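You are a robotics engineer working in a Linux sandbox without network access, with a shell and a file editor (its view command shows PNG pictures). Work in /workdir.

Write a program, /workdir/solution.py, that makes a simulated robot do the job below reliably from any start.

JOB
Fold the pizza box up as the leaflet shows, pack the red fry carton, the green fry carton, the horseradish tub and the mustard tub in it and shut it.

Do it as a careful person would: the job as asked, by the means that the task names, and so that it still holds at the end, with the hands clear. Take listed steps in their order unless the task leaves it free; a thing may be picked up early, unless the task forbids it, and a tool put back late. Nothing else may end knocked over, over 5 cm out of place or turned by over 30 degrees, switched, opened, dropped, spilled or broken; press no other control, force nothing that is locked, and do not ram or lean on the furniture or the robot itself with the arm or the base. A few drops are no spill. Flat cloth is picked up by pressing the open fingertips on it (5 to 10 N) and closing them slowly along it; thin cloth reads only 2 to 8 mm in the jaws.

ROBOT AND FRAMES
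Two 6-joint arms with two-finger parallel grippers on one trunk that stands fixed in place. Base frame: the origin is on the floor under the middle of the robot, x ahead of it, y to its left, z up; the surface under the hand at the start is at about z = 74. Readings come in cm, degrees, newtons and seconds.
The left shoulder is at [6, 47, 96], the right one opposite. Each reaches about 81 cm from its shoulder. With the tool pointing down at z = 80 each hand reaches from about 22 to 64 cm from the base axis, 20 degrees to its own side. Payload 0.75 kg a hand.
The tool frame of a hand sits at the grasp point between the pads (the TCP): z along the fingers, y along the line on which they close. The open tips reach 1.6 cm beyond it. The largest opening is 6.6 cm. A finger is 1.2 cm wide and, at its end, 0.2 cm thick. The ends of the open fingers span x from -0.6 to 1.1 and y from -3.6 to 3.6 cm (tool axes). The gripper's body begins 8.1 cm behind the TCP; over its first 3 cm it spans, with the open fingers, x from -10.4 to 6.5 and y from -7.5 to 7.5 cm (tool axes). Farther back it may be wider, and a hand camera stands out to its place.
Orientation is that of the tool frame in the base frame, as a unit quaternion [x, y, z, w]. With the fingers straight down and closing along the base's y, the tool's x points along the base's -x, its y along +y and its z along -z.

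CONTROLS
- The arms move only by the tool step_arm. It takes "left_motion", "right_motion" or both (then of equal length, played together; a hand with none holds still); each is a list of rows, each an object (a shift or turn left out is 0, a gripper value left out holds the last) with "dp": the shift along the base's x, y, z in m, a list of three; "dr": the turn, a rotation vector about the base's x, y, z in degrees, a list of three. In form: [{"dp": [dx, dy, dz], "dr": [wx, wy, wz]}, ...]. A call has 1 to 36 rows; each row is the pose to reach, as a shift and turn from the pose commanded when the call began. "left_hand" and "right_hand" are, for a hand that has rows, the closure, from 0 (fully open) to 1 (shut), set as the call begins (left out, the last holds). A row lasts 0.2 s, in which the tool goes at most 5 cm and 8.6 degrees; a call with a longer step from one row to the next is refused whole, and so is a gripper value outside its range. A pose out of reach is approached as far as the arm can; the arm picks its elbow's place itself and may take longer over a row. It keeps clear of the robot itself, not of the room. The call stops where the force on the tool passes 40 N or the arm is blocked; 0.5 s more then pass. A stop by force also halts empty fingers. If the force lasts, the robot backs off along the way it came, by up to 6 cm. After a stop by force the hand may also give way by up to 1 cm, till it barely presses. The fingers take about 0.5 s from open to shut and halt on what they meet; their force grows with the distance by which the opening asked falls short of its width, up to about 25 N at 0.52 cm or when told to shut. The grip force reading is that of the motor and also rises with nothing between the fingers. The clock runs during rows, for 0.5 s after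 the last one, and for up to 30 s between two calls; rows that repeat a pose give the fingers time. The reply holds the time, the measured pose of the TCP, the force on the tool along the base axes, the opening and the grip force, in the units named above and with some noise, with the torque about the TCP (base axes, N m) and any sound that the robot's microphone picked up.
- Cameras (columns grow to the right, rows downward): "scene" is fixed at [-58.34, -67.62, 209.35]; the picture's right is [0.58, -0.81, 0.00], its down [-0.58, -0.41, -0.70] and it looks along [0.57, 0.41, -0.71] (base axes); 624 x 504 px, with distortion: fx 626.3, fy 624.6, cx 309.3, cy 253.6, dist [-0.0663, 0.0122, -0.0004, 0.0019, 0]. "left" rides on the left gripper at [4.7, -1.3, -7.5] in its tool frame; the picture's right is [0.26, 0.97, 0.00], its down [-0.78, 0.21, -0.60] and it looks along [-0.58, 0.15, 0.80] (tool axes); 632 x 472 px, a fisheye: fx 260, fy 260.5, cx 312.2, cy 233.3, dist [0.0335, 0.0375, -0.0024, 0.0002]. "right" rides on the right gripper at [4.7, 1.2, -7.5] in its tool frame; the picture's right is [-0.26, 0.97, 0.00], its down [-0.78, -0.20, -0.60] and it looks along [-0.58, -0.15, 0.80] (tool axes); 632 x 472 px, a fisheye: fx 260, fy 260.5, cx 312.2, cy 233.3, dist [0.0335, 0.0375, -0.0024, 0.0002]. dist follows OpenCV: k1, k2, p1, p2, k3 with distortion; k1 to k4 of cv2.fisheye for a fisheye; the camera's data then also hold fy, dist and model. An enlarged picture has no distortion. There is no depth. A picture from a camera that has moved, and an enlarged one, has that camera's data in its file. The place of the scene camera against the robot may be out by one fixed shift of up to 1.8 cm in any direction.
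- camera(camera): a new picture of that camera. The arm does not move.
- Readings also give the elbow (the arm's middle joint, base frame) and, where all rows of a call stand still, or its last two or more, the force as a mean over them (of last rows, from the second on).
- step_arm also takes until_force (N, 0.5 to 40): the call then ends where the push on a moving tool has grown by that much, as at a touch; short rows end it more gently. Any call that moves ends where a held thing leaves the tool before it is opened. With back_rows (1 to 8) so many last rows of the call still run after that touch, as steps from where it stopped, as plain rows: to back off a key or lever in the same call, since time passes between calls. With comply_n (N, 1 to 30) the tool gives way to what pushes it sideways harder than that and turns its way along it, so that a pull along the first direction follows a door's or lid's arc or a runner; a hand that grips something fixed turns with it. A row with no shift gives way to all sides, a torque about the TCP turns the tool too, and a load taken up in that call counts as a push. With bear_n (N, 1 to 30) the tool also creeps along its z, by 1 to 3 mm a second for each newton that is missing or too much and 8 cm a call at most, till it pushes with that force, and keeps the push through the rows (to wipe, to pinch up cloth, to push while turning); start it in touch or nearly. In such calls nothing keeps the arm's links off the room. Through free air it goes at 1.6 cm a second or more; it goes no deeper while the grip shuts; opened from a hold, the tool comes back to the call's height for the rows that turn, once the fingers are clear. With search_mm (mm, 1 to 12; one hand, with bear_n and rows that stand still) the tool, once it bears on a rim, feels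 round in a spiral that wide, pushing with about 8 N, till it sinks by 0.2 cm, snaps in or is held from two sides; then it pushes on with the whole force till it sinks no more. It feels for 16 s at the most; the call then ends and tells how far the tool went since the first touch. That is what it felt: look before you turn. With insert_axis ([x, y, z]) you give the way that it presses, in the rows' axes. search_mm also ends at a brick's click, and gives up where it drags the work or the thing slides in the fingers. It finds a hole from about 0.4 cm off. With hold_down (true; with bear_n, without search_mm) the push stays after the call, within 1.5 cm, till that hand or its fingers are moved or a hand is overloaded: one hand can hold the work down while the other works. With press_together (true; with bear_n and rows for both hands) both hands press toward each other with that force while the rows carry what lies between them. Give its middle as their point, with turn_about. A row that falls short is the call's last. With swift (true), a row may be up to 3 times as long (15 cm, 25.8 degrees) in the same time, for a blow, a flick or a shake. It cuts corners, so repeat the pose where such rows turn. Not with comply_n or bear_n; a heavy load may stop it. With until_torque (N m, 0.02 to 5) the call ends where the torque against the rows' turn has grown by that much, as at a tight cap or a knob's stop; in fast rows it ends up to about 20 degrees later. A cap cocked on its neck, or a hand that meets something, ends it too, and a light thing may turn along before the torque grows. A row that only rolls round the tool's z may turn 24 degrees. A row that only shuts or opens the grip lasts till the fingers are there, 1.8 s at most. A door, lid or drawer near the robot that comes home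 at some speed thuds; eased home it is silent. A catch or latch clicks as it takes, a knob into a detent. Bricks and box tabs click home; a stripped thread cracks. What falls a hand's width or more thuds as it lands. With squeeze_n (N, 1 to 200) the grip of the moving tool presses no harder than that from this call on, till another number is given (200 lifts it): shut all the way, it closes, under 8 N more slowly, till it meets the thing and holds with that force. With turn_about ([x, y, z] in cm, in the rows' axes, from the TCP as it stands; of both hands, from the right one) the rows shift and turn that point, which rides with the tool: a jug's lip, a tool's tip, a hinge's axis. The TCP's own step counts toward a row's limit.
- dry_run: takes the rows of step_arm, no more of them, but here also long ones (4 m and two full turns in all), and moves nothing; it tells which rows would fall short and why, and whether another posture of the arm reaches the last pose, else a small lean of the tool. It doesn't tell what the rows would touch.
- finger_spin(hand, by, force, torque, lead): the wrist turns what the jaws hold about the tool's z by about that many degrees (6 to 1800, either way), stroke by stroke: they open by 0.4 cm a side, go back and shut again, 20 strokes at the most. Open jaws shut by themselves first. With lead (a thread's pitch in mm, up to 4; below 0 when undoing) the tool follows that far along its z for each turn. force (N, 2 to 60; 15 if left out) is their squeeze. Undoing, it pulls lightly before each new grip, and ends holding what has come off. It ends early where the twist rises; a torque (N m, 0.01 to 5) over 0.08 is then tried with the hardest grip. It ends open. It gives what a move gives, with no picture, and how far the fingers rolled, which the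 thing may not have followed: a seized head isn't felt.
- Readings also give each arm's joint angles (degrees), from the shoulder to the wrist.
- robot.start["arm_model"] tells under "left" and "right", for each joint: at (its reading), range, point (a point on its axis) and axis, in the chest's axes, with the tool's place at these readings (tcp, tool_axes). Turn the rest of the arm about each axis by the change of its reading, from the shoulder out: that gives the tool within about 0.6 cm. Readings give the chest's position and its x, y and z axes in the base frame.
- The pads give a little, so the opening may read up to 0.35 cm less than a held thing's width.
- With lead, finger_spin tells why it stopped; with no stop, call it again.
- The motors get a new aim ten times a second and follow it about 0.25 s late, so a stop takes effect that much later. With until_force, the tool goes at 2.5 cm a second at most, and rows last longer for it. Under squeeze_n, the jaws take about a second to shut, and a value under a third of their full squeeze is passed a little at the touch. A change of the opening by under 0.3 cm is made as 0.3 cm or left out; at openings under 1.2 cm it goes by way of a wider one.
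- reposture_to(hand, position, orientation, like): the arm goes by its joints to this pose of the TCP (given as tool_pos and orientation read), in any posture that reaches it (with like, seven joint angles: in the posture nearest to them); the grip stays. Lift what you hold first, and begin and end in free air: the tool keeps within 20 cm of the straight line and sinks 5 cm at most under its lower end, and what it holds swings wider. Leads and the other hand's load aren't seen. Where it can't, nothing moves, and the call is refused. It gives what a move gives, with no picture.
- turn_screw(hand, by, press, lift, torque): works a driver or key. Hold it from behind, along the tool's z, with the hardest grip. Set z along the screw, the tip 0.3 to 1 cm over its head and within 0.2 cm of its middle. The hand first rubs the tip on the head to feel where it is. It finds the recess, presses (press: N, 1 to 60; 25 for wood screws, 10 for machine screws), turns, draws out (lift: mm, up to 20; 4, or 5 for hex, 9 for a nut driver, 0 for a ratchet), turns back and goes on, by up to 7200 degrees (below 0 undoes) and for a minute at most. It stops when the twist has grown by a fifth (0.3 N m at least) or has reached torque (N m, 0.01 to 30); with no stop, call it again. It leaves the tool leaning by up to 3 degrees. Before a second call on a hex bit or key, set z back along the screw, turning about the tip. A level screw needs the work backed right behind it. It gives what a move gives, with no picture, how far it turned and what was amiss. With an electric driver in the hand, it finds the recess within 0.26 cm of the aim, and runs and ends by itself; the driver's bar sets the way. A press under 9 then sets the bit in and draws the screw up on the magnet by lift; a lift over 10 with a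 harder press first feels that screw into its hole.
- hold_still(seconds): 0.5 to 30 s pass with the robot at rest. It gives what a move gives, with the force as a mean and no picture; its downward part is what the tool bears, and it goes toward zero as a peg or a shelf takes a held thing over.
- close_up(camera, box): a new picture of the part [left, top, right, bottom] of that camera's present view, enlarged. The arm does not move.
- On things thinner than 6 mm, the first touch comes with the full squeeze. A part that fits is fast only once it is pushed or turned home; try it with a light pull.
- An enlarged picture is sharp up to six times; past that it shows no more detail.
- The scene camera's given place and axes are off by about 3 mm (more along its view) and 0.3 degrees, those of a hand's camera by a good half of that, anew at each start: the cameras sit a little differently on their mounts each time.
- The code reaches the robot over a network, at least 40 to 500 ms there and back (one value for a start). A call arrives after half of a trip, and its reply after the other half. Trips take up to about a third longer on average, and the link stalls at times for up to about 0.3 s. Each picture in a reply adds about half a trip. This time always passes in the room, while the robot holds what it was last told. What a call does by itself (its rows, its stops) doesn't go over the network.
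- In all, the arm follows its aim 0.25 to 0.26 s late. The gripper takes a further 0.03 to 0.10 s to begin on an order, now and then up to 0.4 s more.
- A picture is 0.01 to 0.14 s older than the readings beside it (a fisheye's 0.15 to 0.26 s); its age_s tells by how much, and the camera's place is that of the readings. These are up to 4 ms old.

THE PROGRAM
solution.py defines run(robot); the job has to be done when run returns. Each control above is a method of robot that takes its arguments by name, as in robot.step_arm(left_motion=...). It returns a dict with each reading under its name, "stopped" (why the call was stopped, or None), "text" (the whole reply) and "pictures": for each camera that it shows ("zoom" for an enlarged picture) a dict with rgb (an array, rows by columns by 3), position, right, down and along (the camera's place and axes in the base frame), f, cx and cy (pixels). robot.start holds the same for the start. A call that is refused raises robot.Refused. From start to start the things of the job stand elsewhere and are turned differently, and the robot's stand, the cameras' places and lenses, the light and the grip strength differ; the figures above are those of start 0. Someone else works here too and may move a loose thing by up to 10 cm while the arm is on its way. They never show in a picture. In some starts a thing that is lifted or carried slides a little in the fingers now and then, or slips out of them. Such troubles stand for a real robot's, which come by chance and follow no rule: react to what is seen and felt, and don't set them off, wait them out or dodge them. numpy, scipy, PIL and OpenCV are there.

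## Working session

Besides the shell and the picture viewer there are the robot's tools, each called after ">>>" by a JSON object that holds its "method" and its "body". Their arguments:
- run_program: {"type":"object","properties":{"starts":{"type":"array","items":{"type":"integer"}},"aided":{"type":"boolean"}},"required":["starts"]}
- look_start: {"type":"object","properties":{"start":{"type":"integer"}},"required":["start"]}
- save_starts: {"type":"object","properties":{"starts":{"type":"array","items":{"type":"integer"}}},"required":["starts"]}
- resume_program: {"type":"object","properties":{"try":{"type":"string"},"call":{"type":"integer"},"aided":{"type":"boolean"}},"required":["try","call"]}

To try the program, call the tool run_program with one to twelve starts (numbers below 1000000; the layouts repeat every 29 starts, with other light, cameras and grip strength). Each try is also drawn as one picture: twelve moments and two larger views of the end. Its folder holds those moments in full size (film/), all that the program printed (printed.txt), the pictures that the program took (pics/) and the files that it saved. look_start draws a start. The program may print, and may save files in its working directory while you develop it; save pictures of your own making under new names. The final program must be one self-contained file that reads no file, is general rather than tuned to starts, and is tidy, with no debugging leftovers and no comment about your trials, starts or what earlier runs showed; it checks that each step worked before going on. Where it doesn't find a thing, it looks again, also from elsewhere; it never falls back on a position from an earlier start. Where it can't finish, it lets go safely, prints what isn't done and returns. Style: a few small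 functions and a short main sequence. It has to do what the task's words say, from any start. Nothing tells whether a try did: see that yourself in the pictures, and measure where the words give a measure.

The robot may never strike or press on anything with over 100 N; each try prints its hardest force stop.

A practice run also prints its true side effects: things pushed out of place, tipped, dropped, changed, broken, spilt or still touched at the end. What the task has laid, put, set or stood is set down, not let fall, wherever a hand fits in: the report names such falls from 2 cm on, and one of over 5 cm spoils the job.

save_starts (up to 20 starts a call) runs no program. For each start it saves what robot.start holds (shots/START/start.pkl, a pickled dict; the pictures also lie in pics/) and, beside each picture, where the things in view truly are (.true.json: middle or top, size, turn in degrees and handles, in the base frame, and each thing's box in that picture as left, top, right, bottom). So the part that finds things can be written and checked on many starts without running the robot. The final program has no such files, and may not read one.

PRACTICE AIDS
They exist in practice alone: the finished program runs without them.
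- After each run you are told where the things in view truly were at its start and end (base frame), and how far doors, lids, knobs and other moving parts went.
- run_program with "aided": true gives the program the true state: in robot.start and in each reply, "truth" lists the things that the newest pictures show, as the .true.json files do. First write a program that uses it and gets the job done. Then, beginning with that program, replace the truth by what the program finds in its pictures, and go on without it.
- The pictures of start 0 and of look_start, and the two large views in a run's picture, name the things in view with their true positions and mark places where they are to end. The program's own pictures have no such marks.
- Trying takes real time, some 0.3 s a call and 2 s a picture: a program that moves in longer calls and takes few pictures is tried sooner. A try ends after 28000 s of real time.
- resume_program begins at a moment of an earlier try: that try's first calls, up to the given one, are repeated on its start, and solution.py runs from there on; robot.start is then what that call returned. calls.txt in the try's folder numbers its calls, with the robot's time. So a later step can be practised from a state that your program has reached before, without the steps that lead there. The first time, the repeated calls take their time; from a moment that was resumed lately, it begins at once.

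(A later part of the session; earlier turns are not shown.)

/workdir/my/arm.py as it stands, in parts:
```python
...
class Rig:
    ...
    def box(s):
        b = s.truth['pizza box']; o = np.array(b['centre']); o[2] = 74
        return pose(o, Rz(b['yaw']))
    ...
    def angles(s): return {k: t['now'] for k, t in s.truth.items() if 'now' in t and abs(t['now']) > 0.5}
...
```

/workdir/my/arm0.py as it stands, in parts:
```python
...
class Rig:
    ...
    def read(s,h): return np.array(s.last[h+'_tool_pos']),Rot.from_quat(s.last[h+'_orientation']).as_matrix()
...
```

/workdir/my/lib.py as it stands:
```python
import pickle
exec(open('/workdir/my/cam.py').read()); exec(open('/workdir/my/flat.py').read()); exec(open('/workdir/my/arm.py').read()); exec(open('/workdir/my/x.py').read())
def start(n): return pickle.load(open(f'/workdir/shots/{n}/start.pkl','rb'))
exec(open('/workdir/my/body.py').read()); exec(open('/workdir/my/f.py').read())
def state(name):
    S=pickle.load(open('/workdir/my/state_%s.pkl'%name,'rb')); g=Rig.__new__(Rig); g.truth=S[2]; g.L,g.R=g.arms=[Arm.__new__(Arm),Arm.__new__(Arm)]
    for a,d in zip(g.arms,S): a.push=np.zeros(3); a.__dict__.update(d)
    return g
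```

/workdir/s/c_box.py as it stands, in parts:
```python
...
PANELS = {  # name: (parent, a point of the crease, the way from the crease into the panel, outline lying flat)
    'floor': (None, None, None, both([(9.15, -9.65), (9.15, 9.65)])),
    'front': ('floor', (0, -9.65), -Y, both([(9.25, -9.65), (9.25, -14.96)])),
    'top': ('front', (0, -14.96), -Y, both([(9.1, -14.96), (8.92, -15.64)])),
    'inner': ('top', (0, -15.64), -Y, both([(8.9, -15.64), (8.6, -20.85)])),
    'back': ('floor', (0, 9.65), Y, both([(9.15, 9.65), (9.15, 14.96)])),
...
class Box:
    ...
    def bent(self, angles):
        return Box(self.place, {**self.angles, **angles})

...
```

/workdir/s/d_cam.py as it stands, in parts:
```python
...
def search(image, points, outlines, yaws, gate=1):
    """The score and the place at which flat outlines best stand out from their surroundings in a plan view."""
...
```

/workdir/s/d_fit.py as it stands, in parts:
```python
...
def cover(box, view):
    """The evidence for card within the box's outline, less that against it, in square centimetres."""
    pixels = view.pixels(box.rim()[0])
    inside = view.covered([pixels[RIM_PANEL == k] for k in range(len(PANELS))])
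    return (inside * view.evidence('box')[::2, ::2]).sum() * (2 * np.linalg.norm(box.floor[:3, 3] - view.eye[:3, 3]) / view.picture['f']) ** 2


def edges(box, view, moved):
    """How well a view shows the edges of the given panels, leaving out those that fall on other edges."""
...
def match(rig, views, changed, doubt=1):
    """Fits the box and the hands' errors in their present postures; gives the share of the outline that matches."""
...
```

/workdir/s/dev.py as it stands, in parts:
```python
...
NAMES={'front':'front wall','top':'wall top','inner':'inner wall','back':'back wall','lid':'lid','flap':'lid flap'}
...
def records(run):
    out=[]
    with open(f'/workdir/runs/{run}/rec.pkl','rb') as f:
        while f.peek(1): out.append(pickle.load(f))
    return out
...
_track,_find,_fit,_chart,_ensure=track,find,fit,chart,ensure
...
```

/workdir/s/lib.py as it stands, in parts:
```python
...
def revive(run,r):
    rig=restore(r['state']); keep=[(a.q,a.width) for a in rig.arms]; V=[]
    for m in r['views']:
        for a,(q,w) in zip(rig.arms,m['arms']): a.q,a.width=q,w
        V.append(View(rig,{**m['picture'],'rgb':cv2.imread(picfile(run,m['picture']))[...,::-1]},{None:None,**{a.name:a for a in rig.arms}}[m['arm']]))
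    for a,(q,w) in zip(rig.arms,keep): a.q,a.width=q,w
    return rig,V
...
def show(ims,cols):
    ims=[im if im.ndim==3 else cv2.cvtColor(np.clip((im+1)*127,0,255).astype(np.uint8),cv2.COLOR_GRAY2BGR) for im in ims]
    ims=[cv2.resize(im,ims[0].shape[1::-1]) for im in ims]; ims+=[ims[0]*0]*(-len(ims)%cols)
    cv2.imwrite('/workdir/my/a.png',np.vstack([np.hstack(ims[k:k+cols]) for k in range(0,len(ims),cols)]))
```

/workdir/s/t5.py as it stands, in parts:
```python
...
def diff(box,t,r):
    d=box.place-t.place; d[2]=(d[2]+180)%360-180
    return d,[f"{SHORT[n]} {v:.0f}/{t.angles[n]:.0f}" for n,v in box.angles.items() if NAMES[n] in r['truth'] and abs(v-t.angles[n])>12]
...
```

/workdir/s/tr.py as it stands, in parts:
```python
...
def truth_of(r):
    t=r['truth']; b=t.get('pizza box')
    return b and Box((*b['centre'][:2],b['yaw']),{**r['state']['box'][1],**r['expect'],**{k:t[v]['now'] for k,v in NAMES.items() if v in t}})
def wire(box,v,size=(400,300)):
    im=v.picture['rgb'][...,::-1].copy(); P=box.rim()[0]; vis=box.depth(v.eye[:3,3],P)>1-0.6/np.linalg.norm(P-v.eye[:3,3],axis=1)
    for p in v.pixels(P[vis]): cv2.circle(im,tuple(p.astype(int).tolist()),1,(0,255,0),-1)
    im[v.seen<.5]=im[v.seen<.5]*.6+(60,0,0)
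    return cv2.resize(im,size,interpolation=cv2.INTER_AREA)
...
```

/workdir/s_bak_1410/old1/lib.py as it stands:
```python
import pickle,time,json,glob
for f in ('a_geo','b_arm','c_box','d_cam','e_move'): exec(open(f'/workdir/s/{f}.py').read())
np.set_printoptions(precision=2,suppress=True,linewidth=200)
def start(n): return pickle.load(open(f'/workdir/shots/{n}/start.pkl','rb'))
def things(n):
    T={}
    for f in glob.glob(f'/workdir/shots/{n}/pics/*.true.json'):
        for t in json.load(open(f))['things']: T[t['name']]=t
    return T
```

```bash
cd /workdir/runs; for r in 080_*; do echo "== $r"; grep -E "TROUBLE|NOT DONE|STOP|ERROR|thud" $r/res.txt | cut -c1-200 | head -14; done
```

```text
== 080_start32
STOP stopped in row 4 (right hand): the held thing left the tool; the commanded pose is now the measured one
[628 1205s] NOT DONE shut lid | 35.6 3.4 74.1 -170.0 
== 080_start35
STOP stopped in row 5 (left hand): the held thing left the tool; the commanded pose is now the measured one
[235 441s] TROUBLE Failed('the inner wall would not fold down between the fingers') [('roll_front', 1166)] | 39.1 11.0 74.1 -176.0 
STOP stopped in row 2 (left hand): the held thing left the tool; the commanded pose is now the measured one
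== 080_start38
STOP stopped in row 2 (right hand): the force on the tool passed its limit at 46 N (the readings are from after the
STOP stopped in row 5 (right hand): the force on the tool passed its limit at 40 N (the readings are from after the
[512 997s] TROUBLE Failed('the right arm was stopped on its way') [('pack', 1582), ('make_room', 1525), ('slide', 991), ('approach', 804), ('travel', 796)] | 36.2 3.2 74.1 -176.0 
== 080_start40
STOP stopped in row 1 (left hand): the force on the tool passed its limit at 40 N (the readings are from after the 
== 080_start42
== 080_start44
== 080_start47
[249 441s] NOT DONE raise_front front | 39.8 10.1 74.1 -176.0 
[289 507s] NOT DONE roll_front inner | 39.6 10.4 74.1 -175.0  front=52 top=34 inner=71 S-=83
STOP stopped in row 2 (left hand): the force on the tool passed its limit at 40 N (the readings are from after the 
[299 522s] TROUBLE Failed('the inner wall would not fold down between the fingers') [('roll_front', 1166)] | 39.6 10.3 74.1 -175.0 
STOP stopped in row 3 (left hand): the force on the tool passed its limit at 40 N (the readings are from after the 
[329 565s] TROUBLE Failed('the inner wall would not fold down between the fingers') [('roll_front', 1166)] | 39.8 10.1 74.1 -176.0 
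STOP stopped in row 2 (left hand): the force on the tool passed its limit at 40 N (the readings are from after the 
[359 607s] TROUBLE Failed('the inner wall would not fold down between the fingers') [('roll_front', 1166)] | 39.9 10.1 74.1 -176.0 
== 080_start49
STOP stopped in row 2 (left hand): the held thing left the tool; the commanded pose is now the measured one
[401 787s] NOT DONE fold_wing ('wing', -1) | 39.1 11.1 74.1 -178.0  back=36 flap=-1
== 080_start52
== 080_start54
STOP stopped in row 2 (left hand): the force on the tool passed its limit at 46 N (the readings are from after the 
[404 714s] NOT DONE fold_wing ('wing', -1) | 41.0 10.5 74.1 -176.0  back=36
[626 1111s] NOT DONE shut lid | 36.2 5.6 74.1 -171.0  back=52 lid=52 flap=51 W-=11
[682 1216s] NOT DONE shut lid | 37.5 4.2 74.1 -172.0  back=52 lid=54 flap=30 BE+=91 W-=6
[738 1321s] NOT DONE shut lid | 37.6 1.5 74.1 -167.0  back=52 lid=54 flap=30
[787 1431s] NOT DONE shut lid | 37.6 2.0 74.1 -166.0  back=53 lid=56 flap=30
== 080_start55
STOP stopped in row 2 (left hand): the force on the tool passed its limit at 47 N (the readings are from after the 
STOP stopped in row 10 (right hand): the force on the tool passed its limit at 40 N (the readings are from after th
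STOP stopped in row 2 (left hand): the force on the tool passed its limit at 40 N (the readings are from after the 
== 080_start56
```

```bash
cd /workdir/runs; sed -n '/raise_lid/,/pack red/p' 080_start54/res.txt | cut -c1-200; echo; sed -n '/fold_wing (.wing., -1)/,/fold_flap/p' 080_start49/res.txt | cut -c1-200; echo; grep -h -E "pried|sweep \[|DONE raise_front" 080_*/res.txt | grep -E "inner|sweep|raise_front" | cut -c1-150
```

```text
-- 304 raise_lid back
lid pry (0, -1, 0)
  seen off 308 [-0.89  0.31 -0.16] 0.89
[312 546s] taken 5.58 | 40.7 10.2 74.1 -178.0 
  seen off 317 [-0.93  0.28 -0.03] 0.89
[317 552s] pried False | 40.8 10.4 74.1 -178.0 
  seen off 321 [-0.93  0.25 -0.04] 0.89
[325 564s] taken 5.76 | 40.8 10.4 74.1 -178.0 
  seen off 332 [-0.9   0.25  0.07] 0.89
[332 574s] pried True | 40.8 10.5 74.1 -178.0  flap=23
lid sweep (-1, -10)
  seen off 341 [-0.87  0.24  0.07] 0.82
[341 602s] DONE raise_lid back | 40.8 10.5 74.1 -178.0  back=91
-- 341 fold_wing ('wing', 1)
hold (240, 15, 1)
  seen off 346 [-0.86  0.23 -0.06] 0.85
bend ('wing', 1) (1, 10, 4.6)
  seen off 353 [-0.83  0.23  0.19] 0.85
[357 624s] pinched 0.18 | 40.8 10.5 74.1 -178.0  back=34
[358 632s] rolled 0.21 [-4. -1.  1.] | 40.9 10.5 74.1 -178.0  lid=-4 flap=-18 W+=125
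  seen off 363 [-0.84  0.26 -0.4 ] 0.86
[363 639s] bent | 40.8 10.4 74.1 -177.0  back=36 lid=-6 flap=3 W+=70
crimp ('wing', 1) (-1, 15)
  seen off 367 [-0.82  0.26 -0.32] 0.80
[371 654s] biting | 40.8 10.4 74.1 -177.0  back=42 lid=-1 W+=87
[372 656s] biting | 40.9 10.4 74.1 -177.0  W+=118
[373 660s] shut 0.63 [-8. -4.  3.] | 41.0 10.6 74.1 -175.0  back=45 lid=-8 W+=172
  seen off 377 [-0.87  0.22 -0.36] 0.81
[377 663s] DONE fold_wing ('wing', 1) | 41.0 10.6 74.1 -175.0  back=37 W+=98
-- 377 fold_wing ('wing', -1)
bend ('wing', -1) (1, 10, -4.6)
  seen off 381 [-0.88  0.22 -0.56] 0.83
[385 677s] pinched 0.18 | 41.0 10.6 74.1 -175.0  back=35 lid=-2
[386 685s] rolled 0.18 [ 9.  5. -4.] | 41.0 10.5 74.1 -175.0  flap=-26 W-=126
  seen off 391 [-0.89  0.29  0.36] 0.83
[391 692s] bent | 41.0 10.5 74.1 -176.0  back=38 lid=-4 flap=3 W-=70
crimp ('wing', -1) (-1, 25)
  seen off 395 [-0.89  0.29  0.47] 0.81
[398 705s] biting | 41.0 10.5 74.1 -176.0  back=48 lid=-0 W-=73
[399 707s] biting | 41.0 10.5 74.1 -176.0  W-=70
[400 711s] shut 0.0 [12.  3. -5.] | 41.0 10.5 74.1 -176.0  back=44
  seen off 404 [-0.9   0.29  0.34] 0.85
[404 714s] NOT DONE fold_wing ('wing', -1) | 41.0 10.5 74.1 -176.0  back=36
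crimp ('wing', -1) (-1, 5)
  seen off 409 [-0.9   0.29  0.19] 0.85
[412 727s] biting | 41.0 10.5 74.1 -176.0  back=43 W-=87
[413 728s] biting | 41.0 10.5 74.1 -176.0  lid=1 W-=73
[414 732s] shut 0.48 [10.  1.  1.] | 40.9 10.5 74.1 -176.0  back=51 lid=-12 flap=-6 W-=70
  seen off 418 [-0.81  0.28 -0.46] 0.82 W- 95/70
[418 736s] DONE fold_wing ('wing', -1) | 40.9 10.5 74.1 -176.0  back=38 flap=-3
-- 418 fold_flap flap
hold (240, 15, 1)
  seen off 423 [-0.83  0.28 -0.42] 0.81
bend flap (1, 70, 0)
  seen off 430 [-0.93  0.29 -0.15] 0.76
[433 759s] pinched 0.18 | 41.0 10.5 74.1 -176.0  flap=3
[434 766s] rolled 0.18 [ -4. -11.   3.] | 41.0 10.5 74.1 -176.0  lid=1 flap=115
  seen off 439 [-0.9   0.29 -0.43] 0.81
[439 772s] DONE fold_flap flap | 41.0 10.5 74.1 -176.0  flap=64
-- 439 pack red fry carton

-- 374 fold_wing ('wing', -1)
bend ('wing', -1) (1, 20, -4.6)
[382 746s] pinched 0.2 | 39.0 11.1 74.1 -178.0  lid=-3
[383 753s] rolled 0.23 [ 8.  2. -2.] | 39.1 11.1 74.1 -178.0  flap=-10 W-=126
[388 761s] bent | 39.1 11.1 74.1 -178.0  lid=-5 flap=-3 W-=71
crimp ('wing', -1) (-1, 25)
[395 777s] biting | 39.1 11.1 74.1 -178.0  back=51 lid=0
[396 779s] biting | 39.1 11.1 74.1 -178.0 
[397 783s] shut 0.0 [ 1.  0. -4.] | 39.1 11.1 74.1 -178.0  back=44
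[401 787s] NOT DONE fold_wing ('wing', -1) | 39.1 11.1 74.1 -178.0  back=36 flap=-1
crimp ('wing', -1) (-1, 5)
[410 802s] biting | 39.1 11.1 74.1 -178.0  back=43 W-=89
[411 804s] biting | 39.1 11.1 74.1 -178.0  W-=115
[412 808s] shut 0.78 [ 8.  2. -2.] | 39.0 11.1 74.1 -178.0  lid=-3 W-=172
[416 812s] DONE fold_wing ('wing', -1) | 39.0 11.1 74.1 -178.0  back=38 W-=98
-- 416 fold_flap flap

[238 469s] pried True | 39.6 10.9 74.1 -177.0  inner=13
[242 481s] sweep [ 1. -2.  6.] | 39.7 10.9 74.1 -177.0  front=86 top=78 inner=30
[246 486s] DONE raise_front front | 39.7 10.9 74.1 -177.0  front=46 top=41 inner=15
[219 412s] pried True | 39.1 11.0 74.1 -176.0  inner=14
[222 423s] sweep [ 2. -0.  7.] | 39.1 11.0 74.1 -176.0  front=86 top=74 inner=34
[226 426s] DONE raise_front front | 39.1 11.0 74.1 -176.0  front=47 top=39 inner=16
[267 524s] pried True | 39.5 10.0 74.1 -178.0  inner=13
[272 537s] sweep [-2.  2.  6.] | 39.5 10.0 74.1 -178.0  front=88 top=91 inner=27
[276 541s] DONE raise_front front | 39.5 10.0 74.1 -178.0  front=48 top=49 inner=14
[194 375s] pried True | 39.7 11.0 74.1 -176.0  inner=14
[199 388s] sweep [-3.  3.  7.] | 39.7 11.0 74.1 -176.0  front=88 top=82 inner=31
[203 392s] DONE raise_front front | 39.7 11.0 74.1 -176.0  front=48 top=44 inner=16
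[185 366s] pried True | 41.6 10.1 74.1 -178.0  inner=14
[190 380s] sweep [-1.  1.  6.] | 41.6 10.1 74.1 -178.0  front=87 top=82 inner=32
[194 383s] DONE raise_front front | 41.6 10.1 74.1 -178.0  front=47 top=44 inner=16
[233 537s] pried True | 40.2 9.6 74.1 -176.0  inner=13
[238 552s] sweep [-3.  4.  6.] | 40.2 9.6 74.1 -177.0  front=89 top=91 inner=29
[242 558s] DONE raise_front front | 40.2 9.6 74.1 -177.0  front=49 top=50 inner=15
[239 424s] pried True | 39.6 10.2 74.1 -176.0  inner=11
[245 437s] sweep [-2.  1.  2.] | 39.8 10.1 74.1 -176.0  front=11 inner=29
[249 441s] NOT DONE raise_front front | 39.8 10.1 74.1 -176.0 
[254 457s] sweep [-2. -2.  7.] | 39.8 10.1 74.1 -176.0  front=84 top=12 inner=104 FE-=89
[258 460s] DONE raise_front front | 39.8 10.1 74.1 -176.0  front=44 top=1 inner=56
[235 466s] pried True | 38.5 10.6 74.1 -179.0  inner=13
[240 479s] sweep [-3.  0.  6.] | 38.5 10.6 74.1 -179.0  front=86 top=76 inner=31
[244 484s] DONE raise_front front | 38.5 10.6 74.1 -179.0  front=47 top=40 inner=15
[258 461s] pried True | 38.9 10.5 74.1 -176.0  inner=14
[261 472s] sweep [-1. -1.  6.] | 38.9 10.5 74.1 -176.0  front=90 top=82 inner=30
[265 475s] DONE raise_front front | 38.9 10.5 74.1 -176.0  front=49 top=43 inner=15
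[245 435s] pried True | 40.5 10.4 74.1 -177.0  top=3 inner=11
[250 448s] sweep [-2.  1.  8.] | 40.6 10.4 74.1 -177.0  front=88 top=87 inner=27 S-=89
[254 452s] DONE raise_front front | 40.6 10.4 74.1 -177.0  front=48 top=46 inner=13 S-=86
[277 640s] pried True | 39.3 11.2 74.1 -176.0  inner=14
[282 655s] sweep [1. 1. 6.] | 39.3 11.2 74.1 -176.0  front=88 top=86 inner=30 FE+=91 S-=88
[286 661s] DONE raise_front front | 39.3 11.2 74.1 -176.0  front=48 top=47 inner=15 S-=86
[252 539s] pried True | 39.1 10.0 74.1 -176.0  inner=16 FE-=87
[255 551s] sweep [-3.  3.  6.] | 39.1 10.0 74.1 -176.0  front=89 top=91 inner=32 FE-=90
[259 556s] DONE raise_front front | 39.1 10.0 74.1 -176.0  front=49 top=49 inner=17
```

```bash
cd /workdir/runs; awk '$1>=229 && $1<=258' 080_start47/log.txt | cut -c1-150; ls 080_start47/pics | tr '\n' ' ' | cut -c1-200; cat ../s/pk.py; cat ../s/tr.py; sed -n 228,262p 080_start47/calls.txt | cut -c1-120
```

```text
229 407.4 l [38.04 28.65 77.11] e[-0.1  0.1 -0.   0.2  0.1  0.1] F[ 1. -1.  4.] w6.55 | r [39.78  3.83 75.77] e[-0.1  0.1  0.2 -1.  -1.   1.7] F[-1. -
230 408.4 l [38.2  28.51 77.12] e[ 0.  -0.1 -0.   0.   0.  -0.3] F[-3.  2.  3.] w6.55 | r [39.78  3.83 75.77] e[-0.1  0.1  0.2 -1.  -1.   1.7] F[-0. -
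231 410.6 l [37.63 28.96 75.41] e[-0.5  0.4 -0.4  0.4  0.9  0.2] F[-1. -0. 18.] w6.55 | r [39.78  3.83 75.77] e[-0.1  0.1  0.2 -1.  -1.   1.7] F[-0. -
232 412.6 l [37.74 28.41 75.47] e[-0.4  0.1 -0.3  0.2  1.2  0.3] F[-3.  6. 17.] w5.6 | r [39.78  3.83 75.77] e[-0.1  0.1  0.2 -1.  -1.   1.7] F[-1. -0
233 415.7 l [37.86 27.73 76.32] e[-0.4  0.4 -0.4 -0.7  1.7  1.1] F[-9. 15. 24.] w5.51 | r [39.78  3.83 75.77] e[-0.1  0.1  0.2 -1.  -1.   1.7] F[ 1. -
234 418.1 l [37.98 26.79 76.97] e[-0.3  0.5 -0.3 -1.4  1.4  2.1] F[-9. 14. 20.] w5.39 | r [39.78  3.83 75.77] e[-0.1  0.1  0.2 -1.  -1.   1.7] F[-1. -
235 420.0 l [37.93 27.48 76.69] e[-0.4  0.5 -0.2 -0.5  1.2  1.4] F[2. 3. 5.] w5.31 | r [39.75  3.82 75.76] e[-0.1  0.   0.2 -1.1 -0.9  1.8] F[-1. -1. 
236 422.4 l [38.3  28.66 78.7 ] e[ 0.2  0.1  0.1  0.1 -0.1  0.4] F[ 1. -1. -4.] w6.61 | r [39.75  3.82 75.76] e[-0.1  0.   0.2 -1.1 -0.9  1.8] F[-1. -
239 423.7 l [38.34 28.64 78.73] e[ 0.2  0.   0.1  0.1 -0.1  0.4] F[ 1. -0. -5.] w6.61 | r [39.75  3.82 75.76] e[-0.1  0.   0.2 -1.1 -0.9  1.8] F[ 0. -
240 425.9 l [38.24 29.01 79.05] e[ 0.1  0.2  0.  -0.1  0.1  0.3] F[ 6. -4. -3.] w6.61 | r [39.75  3.82 75.76] e[-0.1  0.   0.2 -1.1 -0.9  1.8] F[-0. -
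241 426.6 l [38.24 29.01 79.05] e[ 0.1  0.2  0.  -0.1  0.1  0.3] F[ 5. -3. -3.] w6.61 | r [39.75  3.82 75.76] e[-0.1  0.   0.2 -1.1 -0.9  1.8] F[ 0. -
242 427.6 l [37.99 28.7  79.04] e[-0.2 -0.1  0.   0.2 -0.1 -0.2] F[ 6. -2. -4.] w6.61 | r [39.75  3.82 75.76] e[-0.1  0.   0.2 -1.1 -0.9  1.8] F[-0. -
243 428.6 l [38.2  28.97 79.05] e[ 0.1  0.1  0.  -0.1 -0.1 -0. ] F[-4.  0. -1.] w6.61 | r [39.75  3.82 75.76] e[-0.1  0.   0.2 -1.1 -0.9  1.8] F[-0.  
244 436.4 l [38.77 14.48 79.99] e[-0.5  0.3 -1.   1.1  1.1 -0.5] F[-0. -1.  2.] w6.61 | r [39.81  3.75 75.76] e[-0.1 -0.   0.2 -1.1 -0.8  1.7] F[-1. -
245 437.2 l [38.77 14.48 79.99] e[-0.5  0.3 -1.   1.1  1.1 -0.5] F[-2.  1.  2.] w6.61 | r [39.81  3.75 75.76] e[-0.1 -0.   0.2 -1.1 -0.8  1.7] F[ 0. -
246 439.6 l [39.19 15.42 85.96] e[-0.   0.1 -0.3  0.4  0.6 -0.2] F[ 0.  0. -4.] w6.61 | r [39.81  3.75 75.76] e[-0.1 -0.   0.2 -1.1 -0.8  1.7] F[ 0. -
249 440.9 l [39.24 15.37 86.08] e[ 0.   0.  -0.2  0.2  0.5 -0.2] F[ 0. -0. -5.] w6.61 | r [39.81  3.75 75.76] e[-0.1 -0.   0.2 -1.1 -0.8  1.7] F[-0. -
250 446.2 l [38.66 28.75 79.17] e[ 0.2  0.   0.1 -0.  -0.   0.2] F[ 1. -1.  4.] w6.61 | r [39.85  3.74 75.75] e[-0.  -0.   0.2 -1.1 -1.   1.7] F[-0. -
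251 447.0 l [38.66 28.74 79.14] e[ 0.2 -0.   0.1 -0.1 -0.1  0.2] F[ 1. -0.  3.] w6.61 | r [39.84  3.76 75.76] e[-0.  -0.   0.2 -1.1 -0.9  1.7] F[-0. -
252 448.0 l [38.43 28.72 78.94] e[-0.1 -0.  -0.1 -0.  -0.  -0. ] F[1. 0. 2.] w6.61 | r [39.84  3.76 75.76] e[-0.  -0.   0.2 -1.1 -0.9  1.7] F[-1. -1. 
253 455.8 l [38.66 13.95 80.42] e[-0.8 -0.1 -0.6  0.7  0.8 -1. ] F[-2. -0.  7.] w6.58 | r [39.85  3.74 75.75] e[-0.  -0.   0.2 -1.1 -1.   1.7] F[-1.  
254 456.6 l [38.66 13.95 80.42] e[-0.8 -0.1 -0.6  0.7  0.8 -1. ] F[-2. -2.  7.] w6.58 | r [39.85  3.74 75.75] e[-0.  -0.   0.2 -1.1 -1.   1.7] F[ 0. -
255 459.0 l [39.38 15.32 85.95] e[ 0.   0.1 -0.3  0.4  0.7 -0.3] F[ 0. -1. -5.] w6.61 | r [39.85  3.74 75.75] e[-0.  -0.   0.2 -1.1 -1.   1.7] F[-0. -
258 460.3 l [39.4  15.31 86.02] e[ 0.   0.1 -0.3  0.4  0.6 -0.3] F[ 1. -1. -4.] w6.61 | r [39.85  3.74 75.75] e[-0.  -0.   0.2 -1.1 -1.   1.7] F[-0. -
000_left.json 000_left.png 000_right.json 000_right.png 000_scene.json 000_scene.png 004_left.json 004_left.png 008_right.json 008_right.png 011_left.json 011_left.png 015_right.json 015_right.png 019
import sys,glob,cv2,numpy as np
ims=[]
for spec in sys.argv[2:]:
    run,ks=spec.split(':'); F=[f for f in sorted(glob.glob(f'/workdir/runs/{run}/pics/*.png'),key=lambda f:int(f.split('/')[-1].split('_')[0])) if not f.split('/')[-1].startswith('000')]
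    for k in ks.split(','):
        im=cv2.resize(cv2.imread(F[int(k)]),(400,300),interpolation=cv2.INTER_AREA); cv2.putText(im,f'{run[4:]} {k}',(5,15),0,.5,(0,255,255)); ims.append(im)
c=int(sys.argv[1]); ims+=[ims[0]*0]*(-len(ims)%c)
cv2.imwrite('/workdir/my/a.png',np.vstack([np.hstack(ims[k:k+c]) for k in range(0,len(ims),c)]))
exec(open('lib.py').read())
def truth_of(r):
    t=r['truth']; b=t.get('pizza box')
    return b and Box((*b['centre'][:2],b['yaw']),{**r['state']['box'][1],**r['expect'],**{k:t[v]['now'] for k,v in NAMES.items() if v in t}})
def wire(box,v,size=(400,300)):
    im=v.picture['rgb'][...,::-1].copy(); P=box.rim()[0]; vis=box.depth(v.eye[:3,3],P)>1-0.6/np.linalg.norm(P-v.eye[:3,3],axis=1)
    for p in v.pixels(P[vis]): cv2.circle(im,tuple(p.astype(int).tolist()),1,(0,255,0),-1)
    im[v.seen<.5]=im[v.seen<.5]*.6+(60,0,0)
    return cv2.resize(im,size,interpolation=cv2.INTER_AREA)
if __name__=='__main__':
    run=sys.argv[1]; R=[r for r in records(run) if r['kind']=='track']; print(len(R))
    print([(k,r['state']['n'],{SHORT[a]:b for a,b in r['expect'].items()}) for k,r in enumerate(R) if r['expect']])
    ims=[]
    for k in map(int,sys.argv[2:]):
        rig,V=revive(run,R[k]); ims+=[wire(truth_of(R[k]),v) for v in V[:2]]
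    if ims: show(ims,4)
228 404.9 s hold_still
229 407.4 s step_arm
230 408.4 s step_arm
231 410.6 s step_arm
232 412.6 s step_arm
233 415.7 s step_arm
234 418.1 s step_arm
235 420.0 s step_arm
236 422.4 s step_arm
237 422.4 s close_up
238 422.6 s camera
239 423.7 s hold_still
240 425.9 s step_arm
241 426.6 s step_arm
242 427.6 s step_arm
243 428.6 s step_arm
244 436.4 s step_arm
245 437.2 s step_arm
246 439.6 s step_arm
247 439.6 s close_up
248 439.8 s camera
249 440.9 s hold_still
250 446.2 s step_arm
251 447.0 s step_arm
252 448.0 s step_arm
253 455.8 s step_arm
254 456.6 s step_arm
255 459.0 s step_arm
256 459.0 s close_up
257 459.2 s camera
258 460.3 s hold_still
259 464.7 s step_arm
260 465.4 s step_arm
261 465.5 s close_up
262 465.6 s camera
```

```bash
cd /workdir/runs; python3 - <<'E'
import glob,re
for f in sorted(glob.glob('07[5-9]_*/res.txt')+glob.glob('08*/res.txt')):
    L=open(f).read().split('\n')
    for i,l in enumerate(L):
        if l.startswith('crimp'):
            blk=[]
            for m in L[i+1:]:
                if 'biting' in m or '] shut' in m: blk.append(m)
                if 'DONE' in m: blk.append(m); break
            pos=blk[0].split('|')[1].split()[:4] if blk and '|' in blk[0] else ''
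            def ch(m): return ' '.join(x for x in m.split('|')[-1].split() if x[0] in 'Wb')
            w=[re.search(r'shut ([\d.]+)',m).group(1) for m in blk if '] shut' in m]
            print(f[:11],l[14:].replace(') (','|'),pos[0] if pos else '',pos[3] if pos else '',w,' ; '.join(ch(m) for m in blk[:-1]),'NOT' if 'NOT' in blk[-1] else '')
E
```

```text
075_start13  1|-1, 25) 41.4 -177.0 ['0.8'] back=46 W+=172 
075_start13  -1|-1, 25) 41.3 -177.0 ['0.85'] back=46 W-=172 
075_start3/  1|1, 5) 37.9 -179.0 ['0.0']  NOTTraceback (most recent call last):
  File "<stdin>", line 13, in <module>
IndexError: list index out of range
```

```bash
cd /workdir/runs; cat > /tmp/cr.py <<'E'
import glob,re,sys
for f in sorted(sum([glob.glob(p+'_*/res.txt') for p in sys.argv[1:]],[])):
    L=open(f).read().split('\n')
    for i,l in enumerate(L):
        if l.startswith('crimp'):
            blk=[];off=''
            for m in L[i+1:]:
                if 'seen off' in m and not off: off=m[m.index('['):m.index(']')+1]
                if 'biting' in m or '] shut' in m: blk.append(m)
                if 'DONE' in m: blk.append(m); break
            if not blk or '|' not in blk[0]: continue
            pos=blk[0].split('|')[1].split()[:4]
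            def ch(m): return ' '.join(x for x in m.split('|')[-1].split() if x[0] in 'Wb').replace('back','b').replace('=','')
            w=[re.search(r'shut ([\d.]+)',m).group(1) for m in blk if '] shut' in m]
            print(f[:11].replace('start',''),l[14:].replace(') (','|'),pos[0],pos[3],*w,';'.join(ch(m) for m in blk[:-1]),'NOT' if 'NOT' in blk[-1] else '',off)
E
python3 /tmp/cr.py 077 078 080
```

```text
078_11  1|1, 25) 39.8 -176.0 0.0 b50 W+72;W+70;b45 NOT [-0.55  0.43  0.33]
078_11  1|-1, 15) 39.8 -176.0 0.66 b44 W+87;W+118;b47 W+172  [-0.52  0.41  0.39]
078_11  -1|-1, 25) 40.0 -174.0 0.54 b43 W-83;W-71;b50  [-0.49  0.4  -0.24]
078_14  1|1, 5) 39.7 -179.0 0.57 b42 W+86;W+116;b46 W+172  
078_14  -1|-1, 25) 39.8 -178.0 0.42 b45 W-91;W-112;W-172  
078_16  1|1, 25) 39.1 -175.0 0.0 b51;;b45 NOT 
078_16  1|1, 5) 39.1 -175.0 0.63 b43 W+88;W+118;b46 W+172  
078_16  -1|-1, 5) 39.2 -173.0 0.68 b41 W-90;W-117;b45 W-172  
078_18  1|1, 25) 39.4 -176.0 0.0 b51;;b45 NOT 
078_18  1|1, 5) 39.4 -176.0 0.62 b43 W+90;W+118;b46 W+172  
078_18  -1|-1, 25) 39.5 -174.0 0.49 b44 W-84;W-108;W-171  
078_20  1|-1, 15) 38.8 -177.0 0.59 b42 W+86;W+119;b45 W+172  
078_20  -1|-1, 25) 39.0 -176.0 0.59 b41 W-77;W-102;b44 W-172  
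078_21  1|-1, 15) 39.2 -178.0 0.7 b42 W+93;W+122;b44 W+172  [ 0.44 -0.09  0.27]
078_21  -1|-1, 25) 39.2 -178.0 0.64 b43 W-84;W-117;b42 W-172  
078_22  -1|1, 15) 39.2 -5.0 0.61 b42 W-92;W-128;b45 W-172  
078_22  1|1, 5) 39.3 -7.0 0.58 b41 W+90;W+114;b45 W+172  
078_23  1|1, 25) 39.0 -173.0 0.0 b50 W+77;W+70;b45 NOT 
078_23  1|-1, 15) 39.0 -173.0 0.7 b43 W+88;W+123;b45 W+172  
078_23  -1|-1, 5) 39.1 -173.0 0.72 b42 W-89;W-120;b45 W-172  
078_25  1|-1, 15) 40.1 -177.0 0.66 b41 W+90;W+121;b45 W+172  [-0.79  0.04 -0.17]
078_25  -1|-1, 25) 40.1 -176.0 0.6 b43 W-84;W-118;W-172  [-0.73  0.12  0.04]
078_27  1|1, 5) 39.7 -178.0 0.61 b43 W+90;W+122;b49 W+172  
078_27  -1|-1, 25) 39.9 -176.0 0.62 b42 W-88;W-119;b44 W-172  [-0.22  0.44  0.21]
078_28  1|-1, 15) 39.6 -177.0 0.66 b43 W+92;W+124;b48 W+172  
078_28  -1|-1, 25) 39.6 -176.0 0.62 b43 W-87;W-119;W-172  
080_32  1|1, 5) 40.0 -177.0 0.74 b42 W+94;W+122;b44 W+172  [-0.08 -0.27  0.16]
080_32  -1|-1, 25) 40.1 -176.0 0.67 b43 W-88;W-119;b46 W-172  [-0.05 -0.43  0.28]
080_35  1|-1, 15) 39.6 -176.0 0.65 b40 W+87;W+121;b43 W+172  
080_35  -1|-1, 25) 39.8 -175.0 0.7 b41 W-92;W-123;b43 W-172  
080_38  1|1, 5) 39.9 -178.0 0.59 b42 W+89;W+120;b46 W+172  
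080_38  -1|-1, 25) 40.1 -176.0 0.56 b41 W-89;W-114;b44 W-172  
080_40  1|-1, 15) 40.1 -176.0 0.62 b42 W+91;W+123;b44 W+172  [-0.61 -0.01 -0.44]
080_40  -1|-1, 25) 40.2 -175.0 0.62 b41 W-91;W-119;b44 W-172  [-0.56 -0.01  0.15]
080_42  1|-1, 15) 41.9 -178.0 0.63 b41 W+89;W+122;b43 W+172  [ 0.44  0.77 -0.55]
080_42  -1|-1, 25) 42.1 -176.0 0.67 b41 W-88;W-120;b44 W-172  [ 0.43  0.8  -0.42]
080_44  1|1, 5) 40.5 -176.0 0.66 b43 W+89;W+119;b46 W+172  [-0.75  0.04 -0.53]
080_44  -1|-1, 25) 40.6 -175.0 0.7 b41 W-90;W-119;b46 W-172  [-0.68  0.08 -0.33]
080_49  1|1, 5) 38.9 -179.0 0.66 b43 W+85;W+118;b46 W+172  
080_49  -1|-1, 25) 39.1 -178.0 0.0 b51;;b44 NOT 
080_49  -1|-1, 5) 39.1 -178.0 0.78 b43 W-89;W-115;W-172  
080_52  1|1, 5) 39.2 -175.0 0.59 b41 W+89;W+118;b44 W+172  
080_52  -1|-1, 5) 39.4 -174.0 0.73 b42 W-96;W-119;b45 W-172  
080_54  1|-1, 15) 40.8 -177.0 0.63 b42 W+87;W+118;b45 W+172  [-0.82  0.26 -0.32]
080_54  -1|-1, 25) 41.0 -176.0 0.0 b48 W-73;W-70;b44 NOT [-0.89  0.29  0.47]
080_54  -1|-1, 5) 41.0 -176.0 0.48 b43 W-87;W-73;b51 W-70  [-0.9   0.29  0.19]
080_55  1|1, 15) 39.7 -176.0 0.59 b43 W+86;W+118;b46 W+172  
080_55  -1|-1, 25) 39.8 -175.0 0.66 b42 W-86;W-118;b45 W-172  
080_56  1|-1, 15) 39.4 -176.0 0.61 b41 W+86;W+118;b44 W+172  
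080_56  -1|-1, 25) 39.6 -175.0 0.7 b41 W-92;W-119;b43 W-172  
```

```bash
cd /workdir/s; cat > t10.py <<'E'
exec(open('lib.py').read())
for run in sorted(sum([glob.glob('/workdir/runs/'+p+'_*') for p in sys.argv[1:]],[])):
    run=run.split('/')[-1]
    for k,r in enumerate(r for r in records(run) if r['kind']=='track'):
        W=[n for n in r['expect'] if n[0]=='wing' and len(r['expect'])==1]
        if not W: continue
        name=W[0]; rig,V=revive(run,r); t=r['truth'].get(NAMES[name],{}).get('now',-1)
        rig.box=rig.box.bent(r['expect']); share=match(rig,V,r['expect'])
        moved=[list(PANELS).index(name)]
        sc=[[ (edges(rig.box.bent({name:a}),v,moved),cover(rig.box.bent({name:a}),v)/5) for a in (70,98)] for v in V]
        d=np.diff(np.array(sc),axis=1)[:,0]
        print(run,k,name[1],r['expect'][name],'true',round(t),'fit',round(rig.box.angles[name]),d.ravel(),'sum %.1f'%d.sum(),flush=True)
E
python3 t10.py 078 080
```

```text
078_start11 41 1 72 true 70 fit 71 [-12.49   0.    -3.41  -1.81] sum -17.7
078_start11 43 1 98 true 98 fit 101 [7.7  0.   2.45 0.02] sum 10.2
078_start11 47 -1 98 true 71 fit 94 [-4.49 -0.93 -0.09 -0.26] sum -5.8
078_start14 56 1 98 true 99 fit 100 [15.12  1.4  10.69  9.33] sum 36.5
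078_start14 60 -1 98 true 99 fit 99 [12.    3.52  2.5   0.  ] sum 18.0
078_start16 48 1 72 true 70 fit 72 [-8.   -0.   -9.98 -1.56] sum -19.5
078_start16 50 1 98 true 99 fit 98 [ 9.14 -0.01  9.98 -0.24] sum 18.9
078_start16 54 -1 98 true 99 fit 99 [24.51  3.07 10.59  9.22] sum 47.4
078_start18 45 1 72 true 70 fit 68 [-1.05 -4.64 -7.62 -1.91] sum -15.2
078_start18 47 1 98 true 99 fit 97 [11.    4.77 14.11  1.32] sum 31.2
078_start18 51 -1 98 true 98 fit 95 [12.08  4.92  3.    0.  ] sum 20.0
078_start20 43 1 98 true 98 fit 97 [0.5  0.05 2.35 0.7 ] sum 3.6
078_start20 47 -1 98 true 99 fit 100 [6.22 1.18 1.5  0.27] sum 9.2
078_start21 45 1 98 true 98 fit 98 [4.8  0.   2.39 0.12] sum 7.3
078_start21 49 -1 98 true 98 fit 99 [24.88  2.96  2.5   0.06] sum 30.4
078_start22 40 -1 98 true 99 fit 100 [11.62  0.03  0.59  0.78] sum 13.0
078_start22 44 1 98 true 99 fit 100 [14.92  3.84 12.03  9.29] sum 40.1
078_start23 44 1 72 true 70 fit 70 [ 0.    0.01 -9.12 -1.74] sum -10.8
078_start23 46 1 98 true 98 fit 100 [0.   0.   1.86 0.05] sum 1.9
078_start23 50 -1 98 true 98 fit 99 [ 0.    0.06 11.11 10.23] sum 21.4
078_start25 46 1 98 true 99 fit 97 [8.2  0.   2.66 0.32] sum 11.2
078_start25 50 -1 98 true 99 fit 99 [25.4   3.07  1.5   0.  ] sum 30.0Traceback (most recent call last):
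  File "/workdir/s/t10.py", line 4, in <module>
    for k,r in enumerate(r for r in records(run) if r['kind']=='track'):
                                    ~~~~~~~^^^^^
  File "dev", line 56, in records
FileNotFoundError: [Errno 2] No such file or directory: '/workdir/runs/078_start26/rec.pkl'
```

```bash
cd /workdir/s; python3 t10.py 080
```

```text
080_start32 43 1 98 true 98 fit 98 [0.   0.   8.14 7.3 ] sum 15.4
080_start32 48 -1 98 true 99 fit 96 [0.   0.01 2.   0.06] sum 2.1
080_start35 43 1 98 true 98 fit 98 [5.3  0.41 1.71 0.25] sum 7.7
080_start35 47 -1 98 true 98 fit 98 [0.   0.75 1.39 0.12] sum 2.3
080_start38 51 1 98 true 99 fit 98 [19.24  2.54 12.04  2.08] sum 35.9
080_start38 55 -1 98 true 99 fit 100 [10.    4.58  2.    0.  ] sum 16.6
080_start40 40 1 98 true 99 fit 99 [3.77 1.29 3.11 0.15] sum 8.3
080_start40 44 -1 98 true 99 fit 99 [3.   1.41 2.   0.04] sum 6.4
080_start42 35 1 98 true 99 fit 100 [2.01 0.5  2.46 0.4 ] sum 5.4
080_start42 39 -1 98 true 99 fit 100 [-0.5  -0.04  2.    0.13] sum 1.6
080_start44 42 1 98 true 99 fit 100 [ 0.    0.   13.51  3.88] sum 17.4
080_start44 46 -1 98 true 99 fit 100 [18.56  2.7   1.5   0.11] sum 22.9
080_start49 45 1 98 true 98 fit 100 [21.54  3.46 16.5   4.66] sum 46.2
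080_start49 49 -1 72 true 71 fit 72 [-7.65 -5.51 -0.44 -0.29] sum -13.9
080_start49 51 -1 98 true 98 fit 99 [13.5   6.14 13.06  9.38] sum 42.1
080_start52 44 1 98 true 98 fit 98 [12.    0.   11.38  7.37] sum 30.7
080_start52 48 -1 98 true 98 fit 99 [18.12  2.94 10.45  9.28] sum 40.8
080_start54 45 1 98 true 98 fit 100 [0.   0.   2.44 0.15] sum 2.6
080_start54 49 -1 72 true 70 fit 71 [ 0.11 -1.31 -1.83 -0.34] sum -3.4
080_start54 51 -1 98 true 70 fit 95 [-4.25 -1.33  0.42 -9.35] sum -14.5
080_start55 49 1 98 true 99 fit 93 [12.16  0.41  8.41  2.38] sum 23.4
080_start55 53 -1 98 true 100 fit 99 [8.68 1.48 1.52 0.  ] sum 11.7
080_start56 46 1 98 true 99 fit 98 [10.25  1.24  3.94  0.1 ] sum 15.5
080_start56 50 -1 98 true 98 fit 98 [18.06  5.05  1.79  0.14] sum 25.0
```

```bash
cd /workdir/runs; sed -n '/shut lid/,$p' 080_start32/res.txt | cut -c1-170 | grep -v "\] lid " ; echo; grep -n -B14 -A22 "TROUBLE" 080_start38/res.txt | cut -c1-200; for r in 38 40 54 55; do echo == $r; grep -B3 -A2 "STOP" 080_start$r/res.txt | cut -c1-140 | head -24; done
```

```text
-- 577 shut lid
hold (270, 45, 1)
shut (-1, 0)
  seen off 589 [ 0.14 -0.12  0.87] 0.37
  seen off 612 [-0.1   0.01  0.15] 0.61
[612 1159s] let go | 35.6 3.4 74.1 -170.0  lid=69
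tuck (-1, 0)
[616 1179s] tucking [-5.  6.  1.] | 35.6 3.5 74.1 -170.0  lid=71 flap=115
[617 1182s] tucking [-4.  4.  5.] | 35.6 3.5 74.1 -170.0  back=87 lid=83 flap=110
[618 1184s] tucking [ 3. -3. -6.] | 35.6 3.4 74.1 -170.0  lid=92 flap=88 BE+=90 BE-=90
[620 1192s] tucking [ 2. -2. -6.] | 35.6 3.4 74.1 -170.0 
  seen off 628 [-0.11  0.07  0.06] 0.83 flap 50/88
[628 1205s] NOT DONE shut lid | 35.6 3.4 74.1 -170.0 
hold (270, 55, 1)
  seen off 632 [ 0.01 -0.58 -0.03] 0.74 flap 57/88
shut (-1, 0)
  seen off 641 [-0.5  -0.04 -0.95] 0.56 flap 57/88
  seen off 660 [-0.09 -0.09 -0.08] 0.72 flap 58/88
[660 1256s] let go | 35.7 3.4 74.1 -170.0 
tuck (-1, 0)
[665 1276s] tucking [-9. 18. 11.] | 36.7 2.3 74.1 -169.0  back=90 lid=89 flap=92
[666 1279s] tucking [-5.  8.  5.] | 36.8 2.1 74.2 -170.0 
[667 1281s] tucking [ 4. -4. -7.] | 36.2 2.8 74.1 -171.0 
[669 1290s] tucking [ 3. -3. -6.] | 36.3 2.9 74.1 -171.0  lid=92 flap=88 BE-=91
[674 1297s] DONE shut lid | 36.3 2.9 74.1 -171.0  back=89 flap=87

137-[490 954s] set down True | 36.2 3.3 74.1 -176.0 
138-shove (10, -1)
139-find red fry carton 0.78 [36.54 -2.88  4.  ]
140-   true [36.8, -3.0, 75.5]  in box [-0.17  6.23  0.3 ] off [-0.26  0.12  0.  ] 
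141-[504 979s] shoved | 36.2 3.2 74.1 -176.0  BE+=92 BE-=92
142-[504 979s] DONE pack red fry carton | 36.2 3.2 74.1 -176.0 
143--- 504 pack green fry carton
144-room green fry carton [ 65.5 -31.5] [ 58.5 -34.5]
145-slide right (array([0. , 0. , 2.4]), 240, 20, -1)
146-find green fry carton 0.36 [ 71.7 -30.5 150. ]
147-   true [72.5, -30.9, 75.2]  in box [-33.83  36.55   0.  ] off None 
148-find green fry carton 0.88 [ 71.9 -30.7 144. ]
149-   true [72.5, -30.9, 75.2]  in box [-33.83  36.55   0.  ] off [-0.6  0.2  1. ] 
150-STOP stopped in row 5 (right hand): the force on the tool passed its limit at 40 N (the readings are from after the
151:[512 997s] TROUBLE Failed('the right arm was stopped on its way') [('pack', 1582), ('make_room', 1525), ('slide', 991), ('approach', 804), ('travel', 796)] | 36.2 3.2 74.1 -176.0 
152-room green fry carton [ 71.9 -30.7] [ 60.02 -32.4 ]
153-slide right (array([-3. ,  0. ,  2.4]), 270, 30, -1)
154-find green fry carton 0.89 [ 72.1 -30.7 144. ]
155-   true [72.5, -30.9, 75.2]  in box [-33.83  36.55   0.  ] off [-0.4  0.2  1. ] 
156-find green fry carton 0.83 [ 60.02 -32.6  144.  ]
157-   true [60.4, -32.7, 75.2]  in box [-21.64  37.5    0.  ] off [-0.38  0.1   0.  ] 
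158-find green fry carton 0.87 [ 60.22 -32.2  144.  ]
159-   true [60.4, -32.7, 75.2]  in box [-21.64  37.5    0.  ] off [-0.18  0.5   0.  ] 
160-transfer green fry carton (180, 0, 10, -1) [51.   -4.81 84.07]
161-[539 1050s] gripped 5.05 | 36.2 3.2 74.1 -176.0 
162-[540 1057s] over 5.05 | 36.2 3.2 74.1 -176.0 
163-slipped green fry carton 0.73 [0.3  0.15 0.  ] 0.3108717527461852
164-find green fry carton 0.91 [36.15  4.11  6.  ]
165-   true [36.4, 4.0, 75.5]  in box [-0.26 -0.78  0.3 ] off [-0.25  0.11  1.  ] 
166-[552 1073s] set down True | 36.2 3.2 74.1 -176.0 
167-shove (10, -1)
168-find green fry carton 0.65 [36.25  2.28  4.  ]
169-   true [36.5, 2.3, 75.5]  in box [-0.24  0.92  0.3 ] off [-0.25 -0.02 -1.  ] 
170-[566 1100s] shoved | 36.2 3.2 74.1 -176.0 
171-[566 1100s] DONE pack green fry carton | 36.2 3.2 74.1 -176.0 
172--- 566 pack horseradish tub
173-find horseradish tub 0.78 [34.2 37.8  0. ]
== 38
-- 325 raise_lid back
lid pry (0, -1, 0)
[333 644s] taken 5.88 | 39.7 9.9 74.1 -179.0 
STOP stopped in row 2 (right hand): the force on the tool passed its limit at 46 N (the readings are from after the
hold (240, 15, 1)
[348 664s] pried False | 39.8 10.0 74.1 -178.0  flap=4
--
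   true [72.5, -30.9, 75.2]  in box [-33.83  36.55   0.  ] off None 
find green fry carton 0.88 [ 71.9 -30.7 144. ]
   true [72.5, -30.9, 75.2]  in box [-33.83  36.55   0.  ] off [-0.6  0.2  1. ] 
STOP stopped in row 5 (right hand): the force on the tool passed its limit at 40 N (the readings are from after the
[512 997s] TROUBLE Failed('the right arm was stopped on its way') [('pack', 1582), ('make_room', 1525), ('slide', 991), ('approach', 804), (
room green fry carton [ 71.9 -30.7] [ 60.02 -32.4 ]
== 40
[266 497s] pried False | 40.0 11.1 74.1 -176.0 
  seen off 270 [-0.62 -0.04 -0.58] 0.84
[272 507s] taken 5.66 | 40.0 11.1 74.1 -176.0 
STOP stopped in row 1 (left hand): the force on the tool passed its limit at 40 N (the readings are from after the 
  seen off 279 [-0.6  -0.02 -0.5 ] 0.84
hold (240, 15, 1)
== 54
panel ('side', 1) (-5, 1, 0)
  seen off 90 [-0.86  0.05  0.53] 0.91
[93 167s] taken 5.7 | 41.0 9.8 74.1 178.0 
STOP stopped in row 2 (left hand): the force on the tool passed its limit at 46 N (the readings are from after the 
  seen off 99 [-0.86  0.12  0.41] 0.87
hold (90, 25, 1)
== 55
hold (75, 35, 1)
panel ('side', 1) (-3, 1, -5)
[116 269s] taken 5.6 | 39.9 10.3 74.1 179.0 
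STOP stopped in row 2 (left hand): the force on the tool passed its limit at 47 N (the readings are from after the 
hold (75, 35, 1)
[129 290s] pried False | 40.1 10.2 74.1 179.0  S+=2
--
-- 335 raise_lid back
lid pry (0, -1, 0)
[343 786s] taken 5.6 | 39.5 11.0 74.1 -176.0 
STOP stopped in row 10 (right hand): the force on the tool passed its limit at 40 N (the readings are from after th
hold (240, 15, 1)
[356 809s] pried False | 39.5 11.1 74.1 -176.0  flap=3
[364 823s] taken 5.77 | 39.5 11.1 74.1 -176.0 
STOP stopped in row 2 (left hand): the force on the tool passed its limit at 40 N (the readings are from after the 
hold (240, 15, 1)
[380 852s] pried True | 39.6 11.2 74.1 -176.0  flap=26
```

```bash
cd /workdir/s; awk '$1>=505 && $1<=514' ../runs/080_start38/log.txt | cut -d'|' -f2-3 | cut -c1-130; cat > t11.py <<'E'
exec(open('tr.py').read().split("if __name__")[0])
ims=[]
for run in sorted(sum([glob.glob('/workdir/runs/'+p+'_*/rec.pkl') for p in sys.argv[1:]],[])):
    run=run.split('/')[-2]
    for k,r in enumerate(r for r in records(run) if r['kind']=='track'):
        if r['expect'].get('lid')!=93: continue
        rig,V=revive(run,r); t=truth_of(r)
        share=_track(rig,V,r['expect'],r['sure'])
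        a=rig.box.angles; b=t.angles
        print(run,k,'true',*[round(b[n]) for n in ('back','lid','flap')],'fit',*[round(a[n]) for n in ('back','lid','flap')],'%.2f'%share,flush=True)
        if run=='080_start32': ims+=[wire(rig.box,v) for v in V]+[wire(t,v) for v in V]
show(ims,4)
E
python3 t11.py 078 079 080
```

```text
 r [ 27.13 -38.01  96.62] e[ 0.1 -0.   0.6  1.1 -2.  -0.5] F[ 3.  1. -0.] w6.6 | 
 r [ 65.68 -31.75  81.03] e[ 0.5 -0.1  0.9  0.5 -0.8 -0.3] F[-13.  -2.   2.] w6.6 | 
 r [ 65.79 -31.73  80.98] e[ 0.6 -0.1  0.9  0.6 -1.1 -0.3] F[-5. -2.  2.] w2.5 | 
 r [ 65.84 -31.71  81.04] e[ 0.6 -0.1  0.9  0.6 -1.2 -0.3] F[-5. -1.  2.] w2.5 | 
 r [ 65.84 -31.71  81.04] e[ 0.6 -0.1  0.9  0.6 -1.2 -0.3] F[-3. -1.  2.] w2.5 | 
 r [ 71.81 -31.14  81.54] e[ 0.2 -0.3  1.4  0.3 -1.  -0.4] F[-4. -0. -3.] w2.5 | stopped in row 5 (right hand): the force on the t
 r [ 72.01 -31.09  81.93] e[ 0.2  0.   0.4  0.1 -0.6 -0. ] F[-4. -0. -4.] w2.5 | 
 r [ 71.36 -31.66  92.58] e[ 1.   0.2  3.   0.9 -3.   0.1] F[-2. -0. -3.] w6.6 | 
078_start11 66 true 12 93 86 fit 3 69 86 0.73
078_start14 85 true 88 94 86 fit 97 88 86 0.86
078_start16 73 true 88 92 87 fit 97 88 86 0.82Traceback (most recent call last):
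  File "/workdir/s/t11.py", line 8, in <module>
    share=_track(rig,V,r['expect'],r['sure'])
  File "d_fit", line 144, in track
  File "d_fit", line 128, in seek
  File "d_fit", line 74, in close_view
AttributeError: 'NoneType' object has no attribute 'close_up'
```

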